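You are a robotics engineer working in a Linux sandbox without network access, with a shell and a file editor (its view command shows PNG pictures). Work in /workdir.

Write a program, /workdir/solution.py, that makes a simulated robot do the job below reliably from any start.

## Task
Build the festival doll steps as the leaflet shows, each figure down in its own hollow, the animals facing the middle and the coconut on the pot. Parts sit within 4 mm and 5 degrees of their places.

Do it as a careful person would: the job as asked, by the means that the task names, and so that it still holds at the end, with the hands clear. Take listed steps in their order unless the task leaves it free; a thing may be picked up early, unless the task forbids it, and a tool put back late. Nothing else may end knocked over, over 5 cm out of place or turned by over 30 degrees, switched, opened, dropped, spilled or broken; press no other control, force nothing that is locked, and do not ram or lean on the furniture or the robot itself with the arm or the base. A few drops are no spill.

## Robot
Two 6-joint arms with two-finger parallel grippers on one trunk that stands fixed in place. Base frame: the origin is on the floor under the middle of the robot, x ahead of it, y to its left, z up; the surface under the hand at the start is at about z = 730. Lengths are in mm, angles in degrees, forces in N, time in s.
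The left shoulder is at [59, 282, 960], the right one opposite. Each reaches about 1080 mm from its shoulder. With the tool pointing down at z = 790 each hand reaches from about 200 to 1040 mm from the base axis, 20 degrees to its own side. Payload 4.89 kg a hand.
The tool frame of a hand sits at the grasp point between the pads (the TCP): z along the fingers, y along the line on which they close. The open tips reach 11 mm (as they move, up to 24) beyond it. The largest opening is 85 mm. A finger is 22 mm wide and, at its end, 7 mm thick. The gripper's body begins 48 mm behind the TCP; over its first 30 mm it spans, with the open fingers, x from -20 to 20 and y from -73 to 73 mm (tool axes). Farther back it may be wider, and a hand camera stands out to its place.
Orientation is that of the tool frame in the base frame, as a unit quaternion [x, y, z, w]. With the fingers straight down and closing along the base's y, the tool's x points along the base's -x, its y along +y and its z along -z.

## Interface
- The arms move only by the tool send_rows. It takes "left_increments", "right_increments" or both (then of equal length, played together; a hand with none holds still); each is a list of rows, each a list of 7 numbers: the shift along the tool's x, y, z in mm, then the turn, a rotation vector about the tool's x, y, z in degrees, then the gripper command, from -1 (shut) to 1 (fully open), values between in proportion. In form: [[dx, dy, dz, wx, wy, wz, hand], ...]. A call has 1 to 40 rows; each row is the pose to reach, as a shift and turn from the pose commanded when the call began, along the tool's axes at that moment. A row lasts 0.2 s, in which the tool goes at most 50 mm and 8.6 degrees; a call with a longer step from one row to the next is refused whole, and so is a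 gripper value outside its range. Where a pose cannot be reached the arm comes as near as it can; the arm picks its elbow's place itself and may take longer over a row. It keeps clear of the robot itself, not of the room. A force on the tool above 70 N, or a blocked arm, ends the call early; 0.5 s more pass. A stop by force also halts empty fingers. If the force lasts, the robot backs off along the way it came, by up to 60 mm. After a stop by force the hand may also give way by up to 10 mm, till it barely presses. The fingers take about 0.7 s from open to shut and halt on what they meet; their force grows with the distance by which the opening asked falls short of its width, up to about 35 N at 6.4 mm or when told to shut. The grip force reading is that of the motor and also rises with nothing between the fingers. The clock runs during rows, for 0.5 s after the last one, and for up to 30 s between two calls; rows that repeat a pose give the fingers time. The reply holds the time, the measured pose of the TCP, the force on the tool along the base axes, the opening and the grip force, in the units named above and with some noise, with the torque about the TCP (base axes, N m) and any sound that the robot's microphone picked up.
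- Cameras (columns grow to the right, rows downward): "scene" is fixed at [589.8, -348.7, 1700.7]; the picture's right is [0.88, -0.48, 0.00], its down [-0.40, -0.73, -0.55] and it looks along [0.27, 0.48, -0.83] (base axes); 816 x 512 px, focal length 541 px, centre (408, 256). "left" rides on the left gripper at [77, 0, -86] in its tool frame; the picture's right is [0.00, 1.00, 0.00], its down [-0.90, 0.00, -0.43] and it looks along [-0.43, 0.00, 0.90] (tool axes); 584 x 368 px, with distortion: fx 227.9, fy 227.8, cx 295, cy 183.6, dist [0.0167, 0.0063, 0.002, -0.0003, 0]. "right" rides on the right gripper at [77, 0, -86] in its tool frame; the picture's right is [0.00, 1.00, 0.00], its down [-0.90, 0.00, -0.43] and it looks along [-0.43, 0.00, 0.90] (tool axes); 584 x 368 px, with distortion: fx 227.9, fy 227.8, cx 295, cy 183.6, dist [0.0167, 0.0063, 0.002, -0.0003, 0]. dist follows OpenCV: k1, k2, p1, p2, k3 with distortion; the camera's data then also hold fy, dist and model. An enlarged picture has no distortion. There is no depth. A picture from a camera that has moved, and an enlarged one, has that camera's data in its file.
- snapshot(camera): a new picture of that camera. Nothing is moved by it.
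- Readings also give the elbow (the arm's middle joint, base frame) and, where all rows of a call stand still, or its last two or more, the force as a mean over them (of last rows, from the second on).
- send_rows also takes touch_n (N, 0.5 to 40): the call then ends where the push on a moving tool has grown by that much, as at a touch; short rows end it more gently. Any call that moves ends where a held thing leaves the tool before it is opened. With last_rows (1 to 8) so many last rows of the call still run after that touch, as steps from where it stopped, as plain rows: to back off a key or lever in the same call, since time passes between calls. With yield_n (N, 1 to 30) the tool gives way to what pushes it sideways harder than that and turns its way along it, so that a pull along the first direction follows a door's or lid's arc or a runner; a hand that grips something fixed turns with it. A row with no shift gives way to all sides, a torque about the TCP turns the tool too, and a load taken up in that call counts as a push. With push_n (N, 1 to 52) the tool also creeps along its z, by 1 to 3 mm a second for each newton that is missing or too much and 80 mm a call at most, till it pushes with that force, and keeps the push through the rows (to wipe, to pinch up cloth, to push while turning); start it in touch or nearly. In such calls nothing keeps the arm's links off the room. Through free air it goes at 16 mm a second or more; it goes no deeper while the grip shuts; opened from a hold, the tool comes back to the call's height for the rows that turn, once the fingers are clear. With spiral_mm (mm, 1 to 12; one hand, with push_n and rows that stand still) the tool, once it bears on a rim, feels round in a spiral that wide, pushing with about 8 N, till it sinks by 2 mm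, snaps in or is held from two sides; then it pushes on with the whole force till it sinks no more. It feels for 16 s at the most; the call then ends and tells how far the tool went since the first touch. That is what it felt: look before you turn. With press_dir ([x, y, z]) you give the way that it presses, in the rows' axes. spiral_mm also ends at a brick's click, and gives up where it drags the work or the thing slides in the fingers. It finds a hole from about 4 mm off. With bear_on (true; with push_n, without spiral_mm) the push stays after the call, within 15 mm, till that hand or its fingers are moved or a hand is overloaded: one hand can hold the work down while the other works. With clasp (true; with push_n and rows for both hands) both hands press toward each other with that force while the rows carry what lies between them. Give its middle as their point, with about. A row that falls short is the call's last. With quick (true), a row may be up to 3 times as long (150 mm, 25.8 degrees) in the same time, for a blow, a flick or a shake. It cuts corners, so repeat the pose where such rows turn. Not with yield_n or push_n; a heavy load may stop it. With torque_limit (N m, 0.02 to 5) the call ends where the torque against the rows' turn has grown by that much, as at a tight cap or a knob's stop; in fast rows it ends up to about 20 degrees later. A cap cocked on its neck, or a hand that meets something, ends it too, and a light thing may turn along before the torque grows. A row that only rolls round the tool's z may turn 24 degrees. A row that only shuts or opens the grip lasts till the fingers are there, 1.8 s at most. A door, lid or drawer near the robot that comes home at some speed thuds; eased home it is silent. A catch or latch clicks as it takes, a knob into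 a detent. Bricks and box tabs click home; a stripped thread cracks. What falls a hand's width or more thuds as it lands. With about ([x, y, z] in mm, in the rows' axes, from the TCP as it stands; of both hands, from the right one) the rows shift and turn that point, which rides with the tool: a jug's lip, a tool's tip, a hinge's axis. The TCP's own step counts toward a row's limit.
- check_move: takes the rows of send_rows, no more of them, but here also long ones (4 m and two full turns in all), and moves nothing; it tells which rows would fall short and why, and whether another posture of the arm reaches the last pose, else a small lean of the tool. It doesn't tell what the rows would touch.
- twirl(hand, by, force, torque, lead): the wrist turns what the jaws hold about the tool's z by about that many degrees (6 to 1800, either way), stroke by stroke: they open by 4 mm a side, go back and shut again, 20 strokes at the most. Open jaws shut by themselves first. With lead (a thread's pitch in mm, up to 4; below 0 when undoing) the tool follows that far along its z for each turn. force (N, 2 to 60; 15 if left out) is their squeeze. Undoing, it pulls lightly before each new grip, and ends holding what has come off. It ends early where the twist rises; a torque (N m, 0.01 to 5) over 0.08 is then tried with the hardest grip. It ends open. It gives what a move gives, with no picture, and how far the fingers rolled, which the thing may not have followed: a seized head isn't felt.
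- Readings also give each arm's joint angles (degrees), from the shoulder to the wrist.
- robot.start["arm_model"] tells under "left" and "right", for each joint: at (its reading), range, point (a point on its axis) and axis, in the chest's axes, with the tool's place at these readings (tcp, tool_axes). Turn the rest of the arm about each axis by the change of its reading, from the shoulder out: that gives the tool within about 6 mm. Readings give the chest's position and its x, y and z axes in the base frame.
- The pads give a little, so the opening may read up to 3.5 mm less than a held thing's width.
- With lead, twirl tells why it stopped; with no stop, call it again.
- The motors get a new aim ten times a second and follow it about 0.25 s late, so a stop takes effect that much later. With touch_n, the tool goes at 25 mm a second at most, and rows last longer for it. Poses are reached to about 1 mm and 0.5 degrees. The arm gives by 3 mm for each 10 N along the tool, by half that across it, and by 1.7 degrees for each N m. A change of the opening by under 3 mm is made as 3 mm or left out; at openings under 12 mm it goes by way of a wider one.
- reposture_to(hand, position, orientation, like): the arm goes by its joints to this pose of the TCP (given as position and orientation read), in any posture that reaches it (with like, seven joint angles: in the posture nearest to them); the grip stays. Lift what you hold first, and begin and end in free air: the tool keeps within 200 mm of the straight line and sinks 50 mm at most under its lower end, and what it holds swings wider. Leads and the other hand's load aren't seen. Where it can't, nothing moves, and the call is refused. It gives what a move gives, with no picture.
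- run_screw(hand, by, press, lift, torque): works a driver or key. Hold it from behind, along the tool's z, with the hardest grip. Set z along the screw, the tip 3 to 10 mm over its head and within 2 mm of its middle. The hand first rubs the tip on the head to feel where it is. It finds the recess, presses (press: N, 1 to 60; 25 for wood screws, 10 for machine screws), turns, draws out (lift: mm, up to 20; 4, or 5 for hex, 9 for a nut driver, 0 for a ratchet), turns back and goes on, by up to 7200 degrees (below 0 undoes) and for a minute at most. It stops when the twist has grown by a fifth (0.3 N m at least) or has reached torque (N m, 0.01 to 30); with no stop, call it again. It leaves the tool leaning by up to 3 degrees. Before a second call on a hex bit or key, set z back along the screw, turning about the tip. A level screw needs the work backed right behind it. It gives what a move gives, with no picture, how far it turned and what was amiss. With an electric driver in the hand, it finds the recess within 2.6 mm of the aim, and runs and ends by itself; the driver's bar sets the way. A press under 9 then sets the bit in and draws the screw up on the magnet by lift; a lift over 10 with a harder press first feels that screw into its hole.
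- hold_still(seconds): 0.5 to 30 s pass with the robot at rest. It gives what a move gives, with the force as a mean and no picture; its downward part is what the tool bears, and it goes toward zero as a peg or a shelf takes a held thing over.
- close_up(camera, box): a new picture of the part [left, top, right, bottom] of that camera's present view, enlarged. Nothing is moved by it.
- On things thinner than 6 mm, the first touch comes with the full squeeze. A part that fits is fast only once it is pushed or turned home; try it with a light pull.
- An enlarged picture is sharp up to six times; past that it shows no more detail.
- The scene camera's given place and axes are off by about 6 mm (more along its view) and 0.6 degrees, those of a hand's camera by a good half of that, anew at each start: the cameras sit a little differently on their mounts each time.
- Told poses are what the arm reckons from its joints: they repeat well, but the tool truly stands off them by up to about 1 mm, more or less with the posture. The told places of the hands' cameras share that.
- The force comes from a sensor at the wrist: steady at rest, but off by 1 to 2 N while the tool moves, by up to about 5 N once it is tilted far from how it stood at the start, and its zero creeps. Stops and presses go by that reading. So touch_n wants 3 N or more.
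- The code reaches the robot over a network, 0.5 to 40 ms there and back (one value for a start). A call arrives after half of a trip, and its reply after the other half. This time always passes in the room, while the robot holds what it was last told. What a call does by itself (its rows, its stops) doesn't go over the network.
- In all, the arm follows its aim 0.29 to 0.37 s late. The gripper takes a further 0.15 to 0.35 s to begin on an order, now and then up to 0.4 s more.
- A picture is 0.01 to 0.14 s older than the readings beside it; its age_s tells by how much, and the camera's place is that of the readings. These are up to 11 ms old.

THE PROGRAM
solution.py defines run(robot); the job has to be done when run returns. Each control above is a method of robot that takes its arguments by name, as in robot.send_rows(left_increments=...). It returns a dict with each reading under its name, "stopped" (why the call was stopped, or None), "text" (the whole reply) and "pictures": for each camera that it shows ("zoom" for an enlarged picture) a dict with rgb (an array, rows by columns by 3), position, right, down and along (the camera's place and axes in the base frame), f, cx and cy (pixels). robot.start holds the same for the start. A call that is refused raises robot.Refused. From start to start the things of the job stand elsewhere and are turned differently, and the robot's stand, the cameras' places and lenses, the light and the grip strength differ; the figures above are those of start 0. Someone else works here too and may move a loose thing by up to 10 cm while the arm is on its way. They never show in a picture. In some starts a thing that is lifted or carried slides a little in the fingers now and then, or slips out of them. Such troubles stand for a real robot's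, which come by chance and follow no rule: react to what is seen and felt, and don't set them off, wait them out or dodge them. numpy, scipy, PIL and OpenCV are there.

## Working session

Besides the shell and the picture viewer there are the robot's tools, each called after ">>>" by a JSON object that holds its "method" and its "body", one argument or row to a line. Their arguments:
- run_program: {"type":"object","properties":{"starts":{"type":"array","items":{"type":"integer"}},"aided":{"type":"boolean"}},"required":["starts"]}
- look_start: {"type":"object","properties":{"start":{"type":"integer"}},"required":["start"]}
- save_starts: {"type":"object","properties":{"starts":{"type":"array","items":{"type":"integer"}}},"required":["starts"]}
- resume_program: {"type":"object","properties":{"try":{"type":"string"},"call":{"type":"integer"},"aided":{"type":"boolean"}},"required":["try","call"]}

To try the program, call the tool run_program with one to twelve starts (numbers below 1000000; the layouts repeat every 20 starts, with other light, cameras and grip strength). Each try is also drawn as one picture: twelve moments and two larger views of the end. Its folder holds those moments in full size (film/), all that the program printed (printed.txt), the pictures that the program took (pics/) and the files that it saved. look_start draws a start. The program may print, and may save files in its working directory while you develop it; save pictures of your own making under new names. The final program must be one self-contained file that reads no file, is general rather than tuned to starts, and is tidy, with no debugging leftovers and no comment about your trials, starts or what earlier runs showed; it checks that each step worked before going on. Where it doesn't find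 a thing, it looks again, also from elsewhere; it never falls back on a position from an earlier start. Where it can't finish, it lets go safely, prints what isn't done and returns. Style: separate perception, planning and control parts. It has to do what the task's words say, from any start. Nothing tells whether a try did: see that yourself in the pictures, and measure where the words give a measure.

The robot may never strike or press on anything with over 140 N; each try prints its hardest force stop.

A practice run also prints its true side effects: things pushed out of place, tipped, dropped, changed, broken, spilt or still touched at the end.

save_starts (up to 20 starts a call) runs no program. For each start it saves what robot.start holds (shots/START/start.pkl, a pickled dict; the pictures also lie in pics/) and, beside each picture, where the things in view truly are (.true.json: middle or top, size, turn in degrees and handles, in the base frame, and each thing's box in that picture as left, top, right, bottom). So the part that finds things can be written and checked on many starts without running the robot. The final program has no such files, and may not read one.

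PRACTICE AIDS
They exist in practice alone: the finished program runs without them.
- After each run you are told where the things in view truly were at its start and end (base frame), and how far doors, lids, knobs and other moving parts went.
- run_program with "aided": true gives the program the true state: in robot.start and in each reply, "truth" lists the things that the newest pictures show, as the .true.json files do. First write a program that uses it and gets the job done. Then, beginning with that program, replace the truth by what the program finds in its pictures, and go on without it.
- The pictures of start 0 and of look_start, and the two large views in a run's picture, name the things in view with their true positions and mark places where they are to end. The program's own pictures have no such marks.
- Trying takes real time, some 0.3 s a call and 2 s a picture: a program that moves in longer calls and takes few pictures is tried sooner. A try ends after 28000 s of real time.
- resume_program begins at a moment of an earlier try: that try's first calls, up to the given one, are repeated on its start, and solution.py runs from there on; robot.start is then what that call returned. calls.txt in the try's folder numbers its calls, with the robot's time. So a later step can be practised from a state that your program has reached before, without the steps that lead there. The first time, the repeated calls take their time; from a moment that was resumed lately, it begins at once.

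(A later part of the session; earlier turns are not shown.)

```bash
cd /workdir; sed -n '735,765p;850,866p;983,1125p' runs/026_start81/log.txt | grep -v " look " | cut -c1-220
```

```text
 986.3 c495   MISSING ['base']
 986.3 c495   gone [] tre0.52 tre0.5 apr0.18
 986.3 c495   discover basket (881.5 81.5 747.6 y92.6 l90.6) 0.49 
 986.3 c495   examine
 997.2 c496    travel left 2 (791 110 873 t28 a-23) e89 err0.2
1000.4 c498    travel left 2 (831 56 839 t28 a42) e59 err0.6
1006.0 c500    travel left 3 (826 162 920 t20 a-67) e70 err0.5
1014.0 c503    travel left 2 (802 105 879 t28 a-23) e86 err0.1
1014.0 c504    discover basket (880.9 81.6 747.6 y-87.4 l90.7) 0.55 
1014.0 c504  reach right basket (859 64 765 t43 a92) w 44 g20.0
1021.5 c505   travel right 2 (859 40 791 t43 a92) e48 err1.0
1021.5 c506   locate basket True 0.59 [2.0 -1.8 1.4 2.0 -0.2 -0.1] (882.9 79.8 749.0 y-87.4 l91.0) 
1021.5 c507   gone [] ele0.02
1024.4 c508   slide right True {'touch_n': 6} err [-1.0 0.5 0.1 -0.1 -0.1 0.1] F [2.5, -2.4, 0.4] w60.0
1027.0 c509   close False w36.7/44.0 [2.3, -2.2, 0.5]
1029.6 c511   slide right True  err [-0.9 0.2 0.2 -0.0 -0.1 0.1] F [2.3, -2.0, -0.4] w60.0
1029.6 c511   TROUBLE reach_for the basket was not gripped
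1029.6 c511  search
1034.3 c512   travel right 2 (480 -440 1029 t0 a180) e116 err0.6
1041.1 c514   travel left 2 (824 95 928 t5 a-23) e55 err0.3
1176.7 c582    travel left 2 (828 60 839 t28 a42) e61 err0.3
1182.3 c584    travel left 3 (822 167 920 t20 a-68) e72 err0.3
1190.4 c587    travel left 2 (797 109 879 t28 a-23) e87 err0.6
1190.4 c588    discover basket (875.8 80.6 747.8 y-102.8 l90.5) 0.56 
1190.4 c588  shove basket [854.  85. 748.] right (860 72 785 t30 a90) g21.5 pull [-80. -75.   2.]
1205.3 c589   travel right 2 (860 52 819 t30 a90) e40 err0.8
1208.6 c590   slide right True {'touch_n': 4} err [0.1 -0.2 0.5 -0.1 0.1 0.1] F [1.7, -2.6, 1.2] w0.0
1213.9 c591   slide right True {'touch_n': 15} err [-0.1 -0.1 0.1 -0.1 0.1 0.1] F [2.1, -1.6, -0.6] w0.0
1215.4 c592   slide right True {'rest': 1} err [-0.1 -0.3 -0.2 -0.1 0.1 0.1] F [2.0, -2.0, -0.8] w0.0
1215.4 c592  search
1219.7 c593   travel right 2 (480 -440 1030 t0 a0) e116 err0.6
1226.7 c595   travel left 2 (739 30 928 t5 a-30) e67 err0.4
1438.9 c690    travel left 3 (822 167 920 t20 a-67) e71 err0.4
1447.0 c693    travel left 2 (798 109 878 t28 a-23) e88 err0.2
1447.0 c694    discover basket (875.8 78.4 747.8 y-108.2 l90.5) 0.54 
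1447.0 c694  shove basket [855.  85. 748.] right (891 74 775 t45 a90) g8.2 pull [-136.  -32.    3.]
1467.7 c695   travel right 2 (891 45 803 t45 a90) e38 err0.6
1471.0 c696   slide right True {'touch_n': 4} err [-0.5 -0.2 0.2 -0.1 -0.2 -0.2] F [2.5, -1.9, -0.2] w0.0
1477.2 c697   slide right True {'touch_n': 15} err [0.4 -0.8 0.0 -0.1 -0.2 -0.2] F [2.8, -1.7, 0.0] w0.0
1478.7 c698   slide right True {'rest': 1} err [0.3 -0.7 0.1 -0.1 -0.2 -0.2] F [2.6, -1.8, -0.4] w0.0
1478.7 c698  search
1483.0 c699   travel right 2 (482 -440 1031 t0 a135) e116 err1.8
1490.0 c701   travel left 2 (684 72 928 t5 a-32) e82 err0.7
1493.1 c706   travel left 2 (651 26 919 t15 a22) e87 err0.9
1493.1 c710   MISSING ['base']
1493.1 c710   gone [] sid0.48
1493.1 c710   discover basket (761.1 61.7 758.4 y-176.2 l120.8) 0.65 
1493.1 c710   examine
1504.0 c711    travel left 2 (741 91 843 t20 a-25) e92 err0.3
1507.2 c713    travel left 2 (745 65 844 t20 a39) e77 err0.6
1512.2 c715    travel left 2 (764 136 881 t20 a-90) e78 err0.3
1520.8 c718    travel left 2 (754 85 846 t0 a-58) e70 err0.4
1520.8 c719    discover basket (760.5 61.9 759.0 y83.9 l121.3) 0.56 
1520.8 c719  reach left basket (755 69 775 t21 a-33) w 32.9 g18.9
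1528.8 c720   travel left 3 (744 76 809 t21 a-34) e91 err0.5
1528.8 c721   locate basket True 0.61 [-0.1 0.3 0.4 -0.6 0.6 0.1] (760.3 62.3 759.4 y83.2 l122.0) 
1528.8 c722   gone [] 
1531.7 c723   slide left True {'touch_n': 6} err [-0.2 0.2 0.6 -0.1 -0.3 0.3] F [1.8, -0.3, -1.4] w49.2
1533.2 c724   close True w32.4/32.9 [2.1, -0.3, -1.0]
1534.5 c725  slide left True  err [-0.3 0.3 -0.3 -0.1 -0.0 0.3] F [1.8, -0.6, -2.1] w32.4
1534.5 c725  hand_over
1540.2 c726   travel left 2 (737 -39 895 t68 a-50) e96 err0.8
1540.2 c727   inhand True 0.45 [0.9 -0.9 0.4 -0.1 0.1 -0.1]
1540.2 c727   reach right basket (769 -67 915 t36 a142) w 32 g1.1
1544.4 c728    travel right 2 (788 -82 948 t36 a142) e14 err0.6
1544.4 c729    locate basket True 0.64 [1.5 -0.9 -0.4 -15.4 7.6 -17.5] (748.4 -53.4 884.4 y117.6 l43.8) 
1544.4 c730    gone [] 
1548.8 c731    slide right True {'touch_n': 6} err [-0.1 0.1 -0.2 0.1 -0.0 -0.2] F [1.4, -1.9, -1.1] w48.5
1551.0 c732    close True w31.9/32.0 [0.9, -2.7, -1.1]
1554.2 c734   slide left True {'rest': 1} err [-0.3 -0.4 0.1 -0.0 -0.1 0.2] F [2.1, 0.6, -2.0] w43.2
1554.2 c734  put
1558.7 c735   travel left 2 (480 520 1030 t0 a0) e115 err0.5
1562.9 c736   travel right 3 (741 211 803 t9 a33) e31 err1.0
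1562.9 c737   inhand True 0.51 [0.8 -0.7 0.3 -0.2 -0.5 -2.0]
1562.9 c737   measure [1, 0] 0.08 0.51 held [0.8 -0.7 0.2 -0.2 -0.5 -2.6] seat [1.9 -1.8 -2.2 0.2 -0.5 1.3] off [-11.1 1.7 20.3 -0.4 0.3 -3.9]
1566.3 c738   travel left 2 (594 244 932 t35 a-12) e131 err0.4
1566.3 c740   inhand True 0.4 [-1.1 -1.2 1.5 -0.8 -0.1 -0.2]
1566.3 c740   measure [1, 0] 0.06 0.44 held [-0.8 -0.9 1.1 -0.6 -0.0 -0.6] seat [2.6 -2.7 -2.0 1.5 -1.1 2.1] off [-14.5 3.5 23.5 -2.5 1.3 -6.6]
1566.3 c740   TROUBLE put the base is not where it was
1566.3 c740  search
1569.4 c741   travel left 2 (618 272 974 t33 a-15) e125 err0.4
1574.8 c743   travel left 4 (676 88 1118 t15 a36) e68 err0.8
1574.8 c744   MISSING ['base']
1574.8 c744   gone [] sid0.38 arc0.22 cow0.33 ele0.3 tow0.19
1583.0 c745   travel left 4 (773 374 1021 t20 a-65) e79 err0.6
1583.0 c746   MISSING ['base']
1583.0 c746   gone [] sid0.48 arc0.24 ele0.51 cow0.29 ele0.24 tow0.15 dru0.45 cow0.54
1593.2 c748   travel left 2 (682 289 1019 t46 a-25) e121 err0.6
1593.2 c749   MISSING ['base']
1593.2 c749   gone [] sid0.49 apr0.05 arc0.21 ele0.38 cow0.29 ele0.25 tow0.19 dru0.44 cow0.54
1602.8 c751   travel left 2 (699 250 1177 t5 a-15) e64 err0.5
1605.8 c753   travel left 2 (663 78 1143 t15 a35) e66 err0.5
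1605.8 c754   MISSING ['base']
1605.8 c754   gone [] tre0.49 tre0.54 sid0.41 arc0.43 cow0.32 ele0.2 tow0.17
1612.9 c755   travel left 3 (737 450 1121 t20 a-65) e72 err1.0
1612.9 c756   MISSING ['base']
1612.9 c756   gone [] tre0.46 arc0.5 ele0.39 cow0.22 ele0.3 tow0.18 dru0.46
1623.1 c758   travel left 2 (737 263 1187 t30 a-25) e83 err0.7
1623.1 c759   MISSING ['base']
1623.1 c759   gone [] tre0.51 sid0.53 apr0.01 sid0.28 arc0.48 ele0.36 cow0.28 ele0.29 tow0.16 dru0.35 cow0.38
1631.4 c760   travel left 2 (667 499 1187 t5 a8) e72 err0.6
1634.4 c762   travel left 2 (700 317 1152 t15 a57) e73 err0.3
1634.4 c763   MISSING ['base']
1634.4 c763   gone [] tre0.53 sid0.47 arc0.51 ele0.42 cow0.34 ele0.3 tow0.24 dru0.43
1640.4 c764   travel left 2 (626 707 1129 t20 a-43) e78 err0.3
1640.4 c765   MISSING ['base']
1640.4 c765   gone [] tre0.53 arc0.48 cow0.35 ele0.35 tow0.38 bas0.53
1650.2 c767   travel left 2 (702 525 1199 t30 a-2) e88 err0.8
1650.2 c768   MISSING ['base']
1650.2 c768   gone [] tre0.52 tre0.54 tre0.52 arc0.43 ele0.4 cow0.27 ele0.32 tow0.29 dru0.38 cow0.47 bas0.48
1660.3 c770   travel left 2 (692 9 1187 t5 a-35) e38 err0.9
1663.3 c772   travel left 2 (599 -151 1152 t15 a17) e40 err0.7
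1663.3 c773   MISSING ['base']
1663.3 c773   gone [] tre0.53 tre0.44 arc0.46 ele0.11 ele0.14 tow0.07 dru0.21 cow0.3
1669.2 c774   travel left 2 (796 195 1129 t20 a-84) e50 err0.3
1669.2 c775   MISSING ['base']
1669.2 c775   gone [] tre0.49 arc0.44 ele0.29 cow0.0 ele0.11 tow0.16 dru0.17 cow0.39
1679.0 c777   travel left 2 (737 7 1198 t30 a-43) e62 err0.8
1679.0 c778   MISSING ['base']
1679.0 c778   gone [] tre0.47 sid0.55 arc0.42 ele0.21 cow0.0 ele0.14 tow0.16 dru0.17 cow0.32
1679.0 c778   TROUBLE search the base could not be found again
1679.0 c778  put
1682.8 c779   travel right 2 (746 205 797 t11 a45) e37 err0.6
1682.8 c780   inhand True 0.54 [0.3 1.1 -0.8 0.7 -0.0 -0.3]
1682.8 c780   measure [1, 0] 0.11 0.53 held [0.2 1.1 -0.7 0.8 -0.0 -0.6] seat [-0.1 1.1 0.1 0.1 -0.4 0.1] off [-9.0 -0.5 16.5 0.4 0.5 -0.7]
1690.9 c781   travel left 4 (596 242 929 t35 a-12) e131 err0.8
1690.9 c783   inhand True 0.51 [0.7 0.3 -0.4 1.3 -1.8 1.4]
1690.9 c783   measure [1, 0] 0.06 0.52 held [0.5 -0.2 -0.7 -0.3 -0.4 1.7] seat [-0.0 0.1 0.0 -0.1 0.1 -0.1] off [-8.5 -0.8 15.8 0.1 -0.0 1.1]
1690.9 c783   TROUBLE put the base is not where it was
1690.9 c783  search
1693.7 c784   travel left 2 (618 273 974 t33 a-15) e125 err0.5
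1698.0 c786   travel left 3 (677 89 1118 t15 a35) e68 err0.6
```

```bash
cd /workdir; cat runs/026_start82/printed.txt | uniq -c | cut -c1-120; grep -n "PROVOKE\|shove\|TROUBLE\|====\|STOPPED\|close False" runs/026_start82/log.txt | cut -c1-170 | sed -n 9,75p
```

```text
      1 pot: the pot was let go for a test
      1 left parrot: the parrot slipped out of the fingers
      1 coconut: the coconut was let go for a test
      1 coconut: the left arm has no free way
      1 coconut: the coconut cannot be taken as planned
      1 coconut: the coconut was not gripped
      6 coconut: the coconut cannot be taken as it seems to lie
      1 left cow: the cow was let go for a test
      1 basket: the basket was let go for a test
      1 basket: the cow is not where it was
      1 left cow: the tread is not where it was
     21 left cow: the left arm has no free way
      1 Not done: coconut
      1 sim 2155 cpu 529 wall 4765 calls 1051 pics 520 MB 434
256: 287.3 c163  PROVOKE pot [948.  95. 782.]
259: 297.8 c167  TROUBLE advance the pot was let go for a test
282: 326.2 c184  shove pot [963. 106. 748.] right (955 93 786 t45 a60) g22.2 pull [-138.  -23.   -2.]
311: 384.3 c208  shove pot [963. 107. 748.] right (955 93 786 t45 a60) g22.2 pull [-138.  -23.   -2.]
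367: 480.9 c254  shove pot [973. 105. 748.] right (965 91 786 t45 a60) g22.2 pull [-42. -35.  -1.]
395: 534.5 c276  shove pot [982. 108. 748.] right (967 101 786 t45 a30) g22.2 pull [ 33. -73.  -0.]
452: 627.0 c318 ==== FILL left parrot cpu109
464: 646.0 c326   STOPPED stopped in row 6 (left hand): the held thing left the tool; the commanded pose is now the measured one
466: 647.3 c327   TROUBLE put the parrot slipped out of the fingers
533: 736.1 c375 ==== FILL right parrot cpu125
566: 775.9 c396 ==== FILL coconut cpu129
577: 792.5 c403  PROVOKE coconut [940.  98. 765.]
580: 802.9 c407  TROUBLE advance the coconut was let go for a test
603: 833.4 c424  shove coconut [990.  70. 743.] left (981 65 777 t30 a30) g21.5 pull [-139.   14.    1.]
630: 892.5 c446  shove coconut [988.  70. 742.] left (977 65 777 t30 a30) g21.5 pull [-139.   14.    1.]
657: 950.3 c468  shove coconut [988.  70. 743.] left (989 86 770 t45 a30) g8.2 pull [-12. -16.   0.]
658: 950.3 c468   TROUBLE shove the left arm has no free way
659: 950.3 c468  shove coconut [988.  70. 743.] right (966 86 762 t45 a60) g5.2 pull [  8. -18.   0.]
694:1020.8 c496   TROUBLE reach_for the coconut cannot be taken as planned
702:1033.4 c502   close False w0.0/35.0 [-1.6, -0.9, 4.8]
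704:1036.7 c504   TROUBLE reach_for the coconut was not gripped
727:1063.8 c521  shove coconut [1020.   56.  741.] right (1004 47 777 t45 a30) g22.2 pull [ -14. -139.    1.]
786:1161.0 c565  shove coconut [1026.   58.  741.] right (1009 49 777 t45 a30) g22.2 pull [-20. -28.   0.]
814:1212.0 c587  shove coconut [1025.   58.  740.] right (1000 73 770 t45 a30) g8.2 pull [ 23. -50.   0.]
841:1263.8 c608  TROUBLE advance the coconut cannot be taken as it seems to lie
862:1284.6 c622  TROUBLE advance the coconut cannot be taken as it seems to lie
883:1306.6 c636  TROUBLE advance the coconut cannot be taken as it seems to lie
904:1329.7 c650  TROUBLE advance the coconut cannot be taken as it seems to lie
925:1353.5 c664  TROUBLE advance the coconut cannot be taken as it seems to lie
946:1377.9 c678  TROUBLE advance the coconut cannot be taken as it seems to lie
947:1377.9 c678 ==== FILL tower cpu331
986:1419.6 c704 ==== FILL left elephant cpu339
1006:1442.1 c716 ==== FILL right elephant cpu341
1026:1465.5 c728 ==== FILL drum cpu343
1047:1491.2 c741 ==== FILL left cow cpu346
1057:1503.3 c747  PROVOKE cow [917.  99. 810.]
1060:1511.3 c751  TROUBLE advance the cow was let go for a test
1107:1570.1 c784 ==== FILL right cow cpu362
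1148:1630.6 c811 ==== FILL basket cpu369
1159:1658.1 c818  PROVOKE basket [936.  96. 774.]
1162:1666.9 c822  TROUBLE advance the basket was let go for a test
1191:1704.3 c842   TROUBLE reach_for the cow is not where it was
1192:1704.3 c842 ==== FILL left cow cpu389
1239:1771.9 c873   TROUBLE put the tread is not where it was
1240:1771.9 c873 ==== FILL low tread cpu409
1313:1921.4 c925  shove tread [823. 230. 784.] left (807 98 808 t30 a30) g4.5 pull [ 1. 20.  0.]
1336:1974.8 c943 ==== FILL left cow cpu495
1347:1995.3 c950   TROUBLE put the left arm has no free way
1349:1995.3 c950   TROUBLE put the left arm has no free way
1351:1995.3 c950   TROUBLE put the left arm has no free way
1353:1995.3 c950   TROUBLE put the left arm has no free way
1355:1995.3 c950   TROUBLE put the left arm has no free way
1357:1995.3 c950   TROUBLE put the left arm has no free way
1359:1995.3 c950   TROUBLE put the left arm has no free way
1361:1995.3 c950   TROUBLE put the left arm has no free way
1363:1995.3 c950   TROUBLE put the left arm has no free way
1365:1995.3 c950   TROUBLE put the left arm has no free way
1367:1995.3 c950   TROUBLE put the left arm has no free way
1369:1995.3 c950   TROUBLE put the left arm has no free way
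1371:1995.3 c950   TROUBLE put the left arm has no free way
1373:1995.3 c950   TROUBLE put the left arm has no free way
1375:1995.3 c950   TROUBLE put the left arm has no free way
1377:1995.3 c950   TROUBLE put the left arm has no free way
1379:1995.3 c950   TROUBLE put the left arm has no free way
1381:1995.3 c950   TROUBLE put the left arm has no free way
1383:1995.3 c950   TROUBLE put the left arm has no free way
1385:1995.3 c950   TROUBLE put the left arm has no free way
```

```bash
cd /workdir; grep -n -i "basket" src/b_models.py; sed -n '/^def basket_shape/,/^def /p' src/b_models.py; sed -n '/^class Pinch/,/^PARTS/p' src/b_models.py | cut -c1-200; grep -h "close False" runs/02[3-6]*/log.txt | awk '{print $5}' | sort | uniq -c
```

```text
167:def basket_shape():
285:BASKET = Kind("basket", basket_shape(), 6, pinches=[Pinch((0, 0, 21), 32, (8, 4), tuple(range(0, 360, 15))), *toppled(44)])
294:           FIGURE_TRAY: (ARCH, POT, LAMP, DRUM, BASKET, TOWER, ELEPHANT, PARROT, COW, COCONUT)}
316:    for tread, centre, flank in ((top, POT, PARROT), (middle, TOWER, ELEPHANT), (low, DRUM, COW), (None, BASKET, LAMP)):
def basket_shape():
    fruit = [("orange", ball(x, y, 30.3, 5.7)) for x, y in circle(0, 0, 8, 6)]
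    return Shape([
        foot("purple"),
        ("purple", lathe([(10.5, 8), (16, 15), (16, 27)])),
        ("yellow", ball(0, 0, 38.3, 6))] + fruit)


def tray_shape(width):
class Pinch:
    """Where the pads may close on a thing: about a point, with the tips so deep past it. In axes that are
    turned by `lie`, the line of closing is turned from y about z, and the tool is tilted from z about that line.
    A tilt of `tilting` adds one to the cost; `play` is how much wider than the thing the fingers may open."""
    point: tuple
    width: float
    depths: tuple
    turns: tuple = (0, 180)
    tilts: tuple = tuple(range(0, 131, 10))
    cost: float = 0.0
    lie: np.ndarray = field(default_factory=lambda: np.eye(4))
    tilting: float = 35.0
    play: float = 16.0
    in_recess: bool = False


def fallen(points, width, depth, normal, closing, **more):
    """The pinches for a board that has fallen over, and lies with the normal up or down."""
    return [Pinch(point, width, (depth, depth - 3), tilts=(0, 15, 30), cost=10 + (point[1] / 60) ** 2,
                  lie=frame(np.c_[np.cross(closing, up), closing, up]), **more)
            for point in points for up in (normal, -normal)]


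def toppled(height, x=0.0):
    """The pinches that only serve to move a figure that lies on its side: across its foot, and from end to end."""
    return [Pinch((0, 0, 4), 32.9, (4,), ALL_ROUND, (70, 90, 110, 130, 160), cost=9),
            Pinch((x, 0, height / 2), height, (3, 1, -2), tilts=tuple(range(0, 181, 15)), cost=18, lie=turn(X, 90), tilting=np.inf)]


@dataclass(eq=False)
class Kind:
    """A sort of thing. `fold` counts the turns about z that leave it alike (0: round); `entry` is how
    far it sinks at its place; `blocks` is how its blocks on the tray are turned; `swivel` is how far
    it may be turned from facing the robot."""
    name: str
    shape: Shape
    fold: int
    count: int = 1
    entry: float = HOLLOW_DEPTH
    pinches: tuple = ()
    blocks: float = None
    swivel: float = 180.0

    @property
    def is_figure(self):
        return self.shape.radius < 60

    @property
    def spins(self):
        return [turn(Z, yaw) for yaw in np.arange(0, 360, 360 / (self.fold or len(ALL_ROUND)))]

    def rests(self):
        """The likely poses of such a thing after a fall onto a level top, upright first."""
        centre, corners = self.shape.balance, self.shape.corners
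        faces = ConvexHull(corners).equations
        heights = -faces @ np.r_[centre, 1]
        tipped = unit(level(circle(0, 0, 0.12, 12), 1))
        poses = [np.eye(4)]
        for face, height in sorted(zip(faces, heights), key=lambda entry: entry[1]):
            pose = frame(Rotation.align_vectors([-Z], [face[:3]])[0].as_matrix(), -face[3] * Z)
            steady = ((centre - corners) @ pose[:3, :3].T @ tipped.T).max(0).min() > height + 0.01
            if steady and all((other @ spin)[2, :3] @ pose[2, :3] < 0.95 for other in poses for spin in self.spins):
                poses.append(pose)
        return poses[:5]


IN_HOLLOWS = dict(width=31.6, depths=(5.5,), tilts=(0,), in_recess=True)
UP_TO_LEVEL = tuple(range(0, 91, 10))

BASE = Kind("base", base_shape(), 1, swivel=90, pinches=[Pinch((BASE_HOLLOW_X, y, BASE_HEIGHT), **IN_HOLLOWS) for y in (30, -30)])
SIDE = Kind("side", side_shape(), 1, 2, GROOVE_DEPTH, blocks=90, pinches=[
    *(Pinch((x, 0, z), 8, (14, 4), tilts=UP_TO_LEVEL, cost=cost) for x, z, cost in ((-8, 70, 0), (35, 108, 0.5), (65, 105, 1), (-55, 30, 2))),
    *fallen([(51.5, 0, 100)], 71, 2.3, Y, X), *fallen([(-63, 0, 26.7)], 53.5, 2.3, Y, Z)])
APRON = Kind("apron", apron_shape(), 2, 1, 30.5, blocks=0, pinches=[
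    *(Pinch((0, y, 20), 7, (12, 4), (90, 270), UP_TO_LEVEL, abs(y) / 30) for y in (0, -35, 35)),
    *fallen([(0, y, 14.5) for y in (-65, 0, 65)], 29, 1.8, X, Z)])
ARCH = Kind("arch", arch_shape(), 1, 1, 26, blocks=0, pinches=[
    *(Pinch((0, 100 * np.cos(a), 30 + 70 * np.sin(a)), 7, (14, 5), (90, 270), UP_TO_LEVEL, abs(np.cos(a)))
      for a in np.radians(np.arange(15, 166, 15))),
    *fallen([(0, y, 0) for y in (-109.35, 109.35)], 13.3, 1.8, X, Y, play=2.4, in_recess=True)])
TREAD = Kind("tread", tread_shape(), 2, 3, 9.5, [
    Pinch((0, 0, 5.5), 50, (4.4,), (90, 270), (0,)), *(Pinch((0, y, TREAD_HEIGHT), cost=9, **IN_HOLLOWS) for y in (30, -30)),
    *fallen([(0, y, 5.5) for y in range(-105, 106, 35)], 50, 3.8, Z, X), *fallen([(0, y, 5.5) for y in (-84, -30, 30, 84)], 11, -6, X, Z)])
PARROT = Kind("parrot", parrot_shape(), 1, 2, pinches=[
    Pinch((0, 0, 30), 14.8, (6,)), Pinch((1, 0, 37), 13.8, (5.5, 3), cost=1),
    Pinch((7.4, 0, 39.3), 21.4, (11, 4, 1, -2), (90, 270), cost=2, lie=turn(Y, 16)), *toppled(52, 3)])
ELEPHANT = Kind("elephant", elephant_shape(), 1, 2, pinches=[
    Pinch((-6, 0, 33), 16.4, (8, 4)), Pinch((1.6, 0, 31), 43.2, (8, 4, 1, -2), (90, 270), cost=2), *toppled(43.5, -5)])
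COW = Kind("cow", cow_shape(), 1, 2, pinches=[
    Pinch((-6, 0, 29), 15, (6,)), Pinch((-8, 0, 33), 15, (5, 3), tilts=(20, 30, 40, 44, 60), cost=1),
    Pinch((1.8, 0, 31.2), 44.4, (8, 4, 1, -2), (90, 270), cost=4, lie=turn(Y, -10)), *toppled(41, -4)])
TOWER = Kind("tower", tower_shape(), 4, pinches=[Pinch((0, 0, 28), 21, (6, 2), (0, 90, 180, 270)), *toppled(59)])
DRUM = Kind("drum", drum_shape(), 0, pinches=[Pinch((0, 0, 26), 32, (9, 4), ALL_ROUND), *toppled(46)])
POT = Kind("pot", pot_shape(), 0, pinches=[Pinch((0, 0, 20), 39.5, (7, 4), ALL_ROUND), *toppled(37)[1:]])
LAMP = Kind("lamp", lamp_shape(), 0, 2, pinches=[Pinch((0, 0, 34), 26, (11, 5), ALL_ROUND), *toppled(51)])
BASKET = Kind("basket", basket_shape(), 6, pinches=[Pinch((0, 0, 21), 32, (8, 4), tuple(range(0, 360, 15))), *toppled(44)])
COCONUT = Kind("coconut", coconut_shape(), 0, 1, 8, [
    Pinch((0, 0, 15), 26.6, (5, 3), ALL_ROUND), Pinch((0, 0, 24), 26.6, (9,), ALL_ROUND, (60, 70), cost=4),
    Pinch((0, 0, 22), 26.6, (7,), ALL_ROUND, (80, 90), cost=4), *toppled(35)[1:]])
BOARD_TRAY = Kind("tray of boards", tray_shape(270), 2)
FIGURE_TRAY = Kind("tray of figures", tray_shape(300), 2)
LEAFLET = Kind("leaflet", leaflet_shape(), 1, swivel=60)

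KEPT_ON = {BOARD_TRAY: (TREAD, APRON, SIDE),
           FIGURE_TRAY: (ARCH, POT, LAMP, DRUM, BASKET, TOWER, ELEPHANT, PARROT, COW, COCONUT)}
PARTS = sum(KEPT_ON.values(), ())
     31 w0.0/26.6
      1 w0.0/31.6
      1 w0.0/35.0
      1 w15.6/20.9
      4 w36.5/44.0
      1 w36.7/44.0
```

```bash
cd /workdir; sed -n '/^class Guess/,$p' src/d_vision.py; grep -n " look " runs/026_start81/log.txt | awk '{c=substr($2,2)+0} c>=504&&c<=509 || c>=735&&c<=760'
```

```text
class Guess:
    """Shapes that move as one, and how far they may be off along and about the axes of a pivot."""
    parts: list
    pivot: np.ndarray
    spread: tuple
    step: np.ndarray = field(default_factory=lambda: np.zeros(6))

    @property
    def motion(self):
        return self.pivot @ twist(self.step) @ inverse(self.pivot)

    @property
    def pose(self):
        return self.motion @ self.parts[0][1]

    def placed(self):
        return [(shape, self.motion @ pose) for shape, pose in self.parts]


Edges = collections.namedtuple("Edges", "points normals outward found offsets clarity")


def edges_in_view(view, shape, pose, others, reach):
    """The shape's edge points that show, with what the picture has near them, or None."""
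    index, _ = shape.seen_edges(carry(inverse(pose), view.eye))
    index = index[view.shows(carry(pose, shape.edge_points[index]), others)]
    points = carry(pose, shape.edge_points[index])
    pixels = view.project(points)
    run = view.project(points + shape.edge_tangents[index] @ pose[:3, :3].T) - pixels
    broadside = np.linalg.norm(run, axis=1) > 0.25 * view.scale(points)
    index, points, pixels, normals = index[broadside], points[broadside], pixels[broadside], unit(run[broadside, ::-1] * (1, -1))
    if not len(points):
        return None
    offsets, clarity = view.edge_offsets(pixels, normals, np.clip(reach * view.scale(points), 1.5, 30))
    outward = np.sign(dot(view.gradients(points, normals), shape.edge_normals[index].sum(1) @ pose[:3, :3].T))
    return Edges(points, normals, outward, pixels + offsets[:, None] * normals, offsets, clarity)


def leverage(pivot, points, gradients):
    """How the misfits change as the points shift along and turn about the pivot's axes."""
    return np.c_[gradients @ pivot[:3, :3], np.radians(np.cross(points - pivot[:3, 3], gradients) @ pivot[:3, :3])]


def fit(guesses, views, others=(), reaches=(3.0, 1.5, 0.8), loose_cameras=None):
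    """Moves the guesses (and loose cameras, given with their spreads) till the edges agree with the pictures.
    A thin board may look a little swollen or shrunk, so its thickness tells little of its distance."""
    loose_cameras = loose_cameras or {}
    cameras = {name: np.zeros(6) for name in loose_cameras}
    steps = [guess.step for guess in guesses] + list(cameras.values())
    stiffness = np.concatenate([guess.spread for guess in guesses] + list(loose_cameras.values())) ** -2.0
    first_poses = [view.pose for view in views]
    for reach in reaches:
        placed = [(k, part) for k, guess in enumerate(guesses) for part in guess.placed()]
        matches = []
        for view, (k, part) in itertools.product(views, placed):
            if edges := edges_in_view(view, *part, [p for _, p in placed if p is not part] + list(others), reach):
                matches.append((view, k, carry(inverse(guesses[k].motion), edges.points), edges, part[0]))
        for _ in range(4):
            normal, pull = np.diag(stiffness), stiffness * np.concatenate(steps)
            for view, k, points, edges, shape in matches:
                points = carry(guesses[k].motion, points)
                misfit = dot(view.project(points) - edges.found, edges.normals)
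                scale, gradients = view.scale(points), view.gradients(points, edges.normals)
                jacobian = np.zeros((len(points), len(stiffness)))
                jacobian[:, 6 * k:6 * k + 6] = leverage(guesses[k].pivot @ shift(*guesses[k].step[:3]), points, gradients)
                if view.camera in cameras:
                    j = 6 * (len(guesses) + list(cameras).index(view.camera))
                    jacobian[:, j:j + 6] = -leverage(view.pose, points, gradients)
                noise = np.hypot(0.2, shape.tolerance * scale)
                outlier = np.maximum(1.5 * noise, 0.3 * (reach - 0.8) * scale)
                weight = edges.clarity / (1 + (misfit / outlier) ** 2) / noise ** 2 * min(0.25, 40 / len(points))
                swelling = edges.outward[:, None] * np.c_[0.15 * scale, np.full(len(points), 0.4)] * shape.is_thin
                weighted, swollen = weight[:, None] * jacobian, weight[:, None] * swelling
                weighted -= swollen @ np.linalg.solve(np.eye(2) + swelling.T @ swollen, swelling.T @ weighted)
                normal += weighted.T @ jacobian
                pull += weighted.T @ misfit
            for step, change in zip(steps, np.linalg.solve(normal, pull).reshape(-1, 6)):
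                step -= change
            for view, pose in zip(views, first_poses):
                if view.camera in cameras:
                    view.pose = pose @ twist(cameras[view.camera])
    return cameras


def edge_support(shape, pose, views, others=()):
    """The share of the shape's edges that the pictures bear out, along its worst axis, and the length in view."""
    found, total = np.zeros(3), np.full(3, 1e-6)
    for view in views:
        if edges := edges_in_view(view, shape, pose, others, 3 * shape.tolerance):
            slack = np.hypot(0.8, 2 * shape.tolerance * view.scale(edges.points))
            weights = (unit(view.gradients(edges.points, edges.normals)) @ pose[:3, :3]) ** 2
            found += (edges.clarity * np.exp(-0.5 * (edges.offsets / slack) ** 2)) @ weights
            total += weights.sum(0)
    blend = max(0.02, 6 / total.sum())
    return ((found + blend * found.sum()) / (total + blend * total.sum())).min(), total.sum() * shape.spacing


@functools.cache
def channels_of(shape):
    return np.array([list(COLOURS).index(name) for name in shape.face_colours])


def colour_support(shape, pose, views, others=()):
    """The share of the shape's surface in view that has its colour."""
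    found, count = 0.0, 0
    for view in views:
        eye = carry(inverse(pose), view.eye)
        facing = np.cumsum(np.maximum(dot(shape.face_normals, unit(eye - shape.face_points)), 0))
        some = np.searchsorted(facing, (np.arange(2 * FACES) + 0.5) / (2 * FACES) * facing[-1])
        points, channels = carry(pose, shape.face_points[some]), channels_of(shape)[some]
        shown = view.shows(points, others) & ~shape.hides(shape.face_points[some], eye)
        column, row = view.project(points[shown]).round().astype(int).T
        found += np.sqrt(view.colours[channels[shown], row, column] / 100).sum()
        count += shown.sum()
    return found / max(count, 1)


@functools.cache
def stencil(shape, index):
    """What to expect from one side: points on faces, just outside and on edges; the colours of the
    first two sorts, and the directions of the edges."""
    rng = np.random.default_rng(0)
    eye = shape.middle + SIGHTS[index] * (300 + shape.radius)
    channel = channels_of(shape)
    facing = np.maximum(dot(shape.face_normals, unit(eye - shape.face_points)), 0) + 1e-6
    faces = rng.choice(len(facing), 2 * FACES, p=facing / facing.sum())
    faces = faces[np.argsort(shape.hides(shape.face_points[faces], eye), kind="stable")[:FACES]]
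    edges, outline = shape.seen_edges(eye)
    sight = unit(eye - shape.edge_points[edges])
    sideways = np.cross(shape.edge_tangents[edges], sight)
    length = np.linalg.norm(sideways, axis=1)
    rim = rng.choice(len(edges), 2 * HALO, p=length * outline / np.sum(length * outline))
    outward = unit(sideways[rim]) * np.sign(dot(sideways[rim], shape.edge_normals[edges[rim]].sum(1)))[:, None]
    halo = shape.edge_points[edges[rim]] + (2.5 + 0.05 * shape.radius) * outward
    halo = halo[np.argsort(shape.hides(halo - 100 * sight[rim], eye), kind="stable")[:HALO]]
    nearest = np.linalg.norm(np.cross(halo[:, None] - shape.face_points[faces], SIGHTS[index]), axis=2).argmin(1)
    telling = length[:, None] * (unit(sideways) ** 2 + 0.02)
    edges = edges[np.searchsorted(np.cumsum((telling / telling.sum(0)).mean(1)), (np.arange(EDGES) + 0.5) / EDGES)]
    return (np.vstack([shape.face_points[faces], halo, shape.edge_points[edges]]).astype(np.float32),
            np.r_[channel[faces], channel[faces][nearest]].astype(np.int32), shape.edge_tangents[edges].astype(np.float32))


def rate(shape, views, poses, slack):
    """Scores many poses of a shape at once, forgiving `slack` mm."""
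    weights = np.repeat((0.5 / FACES, -0.3 / HALO, 1 / EDGES), (FACES, HALO, EDGES)).astype(np.float32) / 100
    middles = poses[:, :3, :3] @ shape.middle + poses[:, :3, 3]
    total, count = np.zeros((2, len(poses)))
    for view in views:
        pixels, scale = view.project(middles), view.scale(middles)
        share = np.clip(np.minimum(pixels, view.size - pixels).min(1) / np.minimum(shape.radius * scale, 80), 0, 1)
        inside = np.flatnonzero(share > 0.2)
        if not len(inside):
            continue
        wanted = slack * np.median(scale[inside])
        atlas, stride = view.atlas(min((2, 3, 5, 8, 13), key=lambda size: abs(np.log(size / wanted))))
        height, width = atlas.shape[1:]
        focal, (u0, v0) = np.float32(view.focal / stride), np.float32(view.centre / stride + 0.5)
        for some in np.array_split(inside, len(inside) // 2000 + 1):
            local = (inverse(view.pose) @ poses[some]).astype(np.float32)
            rotation, origin = local[:, :3, :3], local[:, :3, 3:]
            sides, which = np.unique(((-(origin * rotation).sum(1) - shape.middle) @ SIGHTS.T).argmax(1), return_inverse=True)
            points, colours, tangents = (np.array(column)[which] for column in zip(*(stencil(shape, int(k)) for k in sides)))
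            x, y, z = (rotation @ points.transpose(0, 2, 1) + origin).transpose(1, 0, 2)
            dx, dy, dz = (rotation @ tangents.transpose(0, 2, 1)).transpose(1, 0, 2)
            x, y = x / np.maximum(z, 1), y / np.maximum(z, 1)
            angle = np.arctan2(dx - x[:, -EDGES:] * dz, y[:, -EDGES:] * dz - dy)
            channel = np.c_[colours, len(COLOURS) + np.rint(angle * np.float32(DIRECTIONS / np.pi)).astype(np.int32) % DIRECTIONS]
            column = np.clip(x * focal + u0, 0, width - 1).astype(np.int32)
            row = np.clip(y * focal + v0, 0, height - 1).astype(np.int32)
            total[some] += share[some] * (atlas.take((channel * height + row) * width + column) @ weights)
            count[some] += share[some]
    return total / np.maximum(count, 1)


def colour_evidence(shape, views, points):
    """How much the pictures show the shape's colours about each of the points."""
    names, shares = np.unique(shape.face_colours, return_counts=True)
    total, count = np.zeros((2, len(points)))
    for view in views:
        size = 2 * round(min(0.4 * shape.radius, 20) * np.median(view.scale(points))) + 1
        evidence = sum(np.sqrt(share * cv2.blur(view.colours[list(COLOURS).index(name)], (size, size)).astype(np.float32))
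                       for name, share in zip(names, (shares / shares.sum()).tolist()))
        inside = view.shows(points)
        column, row = view.project(points[inside]).round().astype(int).T
        total[inside] += evidence[row, column]
        count[inside] += 1
    return total / np.maximum(count, 1)


def best_poses(kind, views, poses, slack, freedom, count, axes=np.eye(3)):
    """Breeds the best few distinct poses from those given. `freedom` weighs shifts along and turns about the axes."""
    shape, rng = kind.shape, np.random.default_rng(0)
    for fineness, kept in ((1, 30), (0.7, 14), (0.5, 7), (0.35, 4), (0.25, 2), (0.2, 1)):
        poses = poses[np.argsort(-rate(shape, views, poses, slack * fineness))[:600 * count]]
        sideways = poses[:, :3, 1] * {1: 1, 2: np.sign(poses[:, :3, 1] @ (0.6, 0.8, 0))[:, None]}.get(kind.fold, 0)
        marks = np.c_[poses[:, :3, :3] @ shape.middle + poses[:, :3, 3], 0.7 * shape.radius * sideways, 25 * poses[:, :3, 2]]
        alive, chosen = np.ones(len(poses), bool), []
        while alive.any() and len(chosen) < kept * count:
            chosen.append(alive.argmax())
            alive &= np.linalg.norm(marks - marks[chosen[-1]], axis=1) > 2.2 * slack
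        poses = np.repeat(poses[chosen], 12 * np.count_nonzero(freedom), axis=0)
        steps = rng.normal(size=(len(poses), 6)) * freedom * rng.uniform(0.2, 0.9, (len(poses), 1)) * slack * fineness
        steps[::len(poses) // len(chosen)] = 0
        middles = poses[:, :3, :3] @ shape.middle + poses[:, :3, 3] + steps[:, :3] @ axes.T
        spins = np.einsum("nij,ni->nj", poses[:, :3, :3], steps[:, 3:] @ axes.T)
        spins /= np.linalg.norm(np.cross(unit(spins)[:, None], np.diag(shape.extent)), axis=(1, 2))[:, None] + 1e-9
        poses[:, :3, :3] = poses[:, :3, :3] @ Rotation.from_rotvec(spins).as_matrix()
        poses[:, :3, 3] = middles - poses[:, :3, :3] @ shape.middle
    return poses[::len(poses) // len(chosen)]
750:1014.0 c504    look 207 left f521
754:1021.5 c506   look 208 right f806
756:1021.5 c507   look 209 right f233
1043:1562.9 c737   look 319 right f343
1047:1566.3 c739   look 320 right f349
1048:1566.3 c740   look 321 left f786
1054:1569.4 c742   look 322 left f540
1056:1574.8 c744   look 323 left f484
1060:1583.0 c746   look 324 left f422
1064:1593.2 c749   look 325 left f396
1068:1602.8 c752   look 326 left f307
1070:1605.8 c754   look 327 left f316
1074:1612.9 c756   look 328 left f328
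1078:1623.1 c759   look 329 left f257
```

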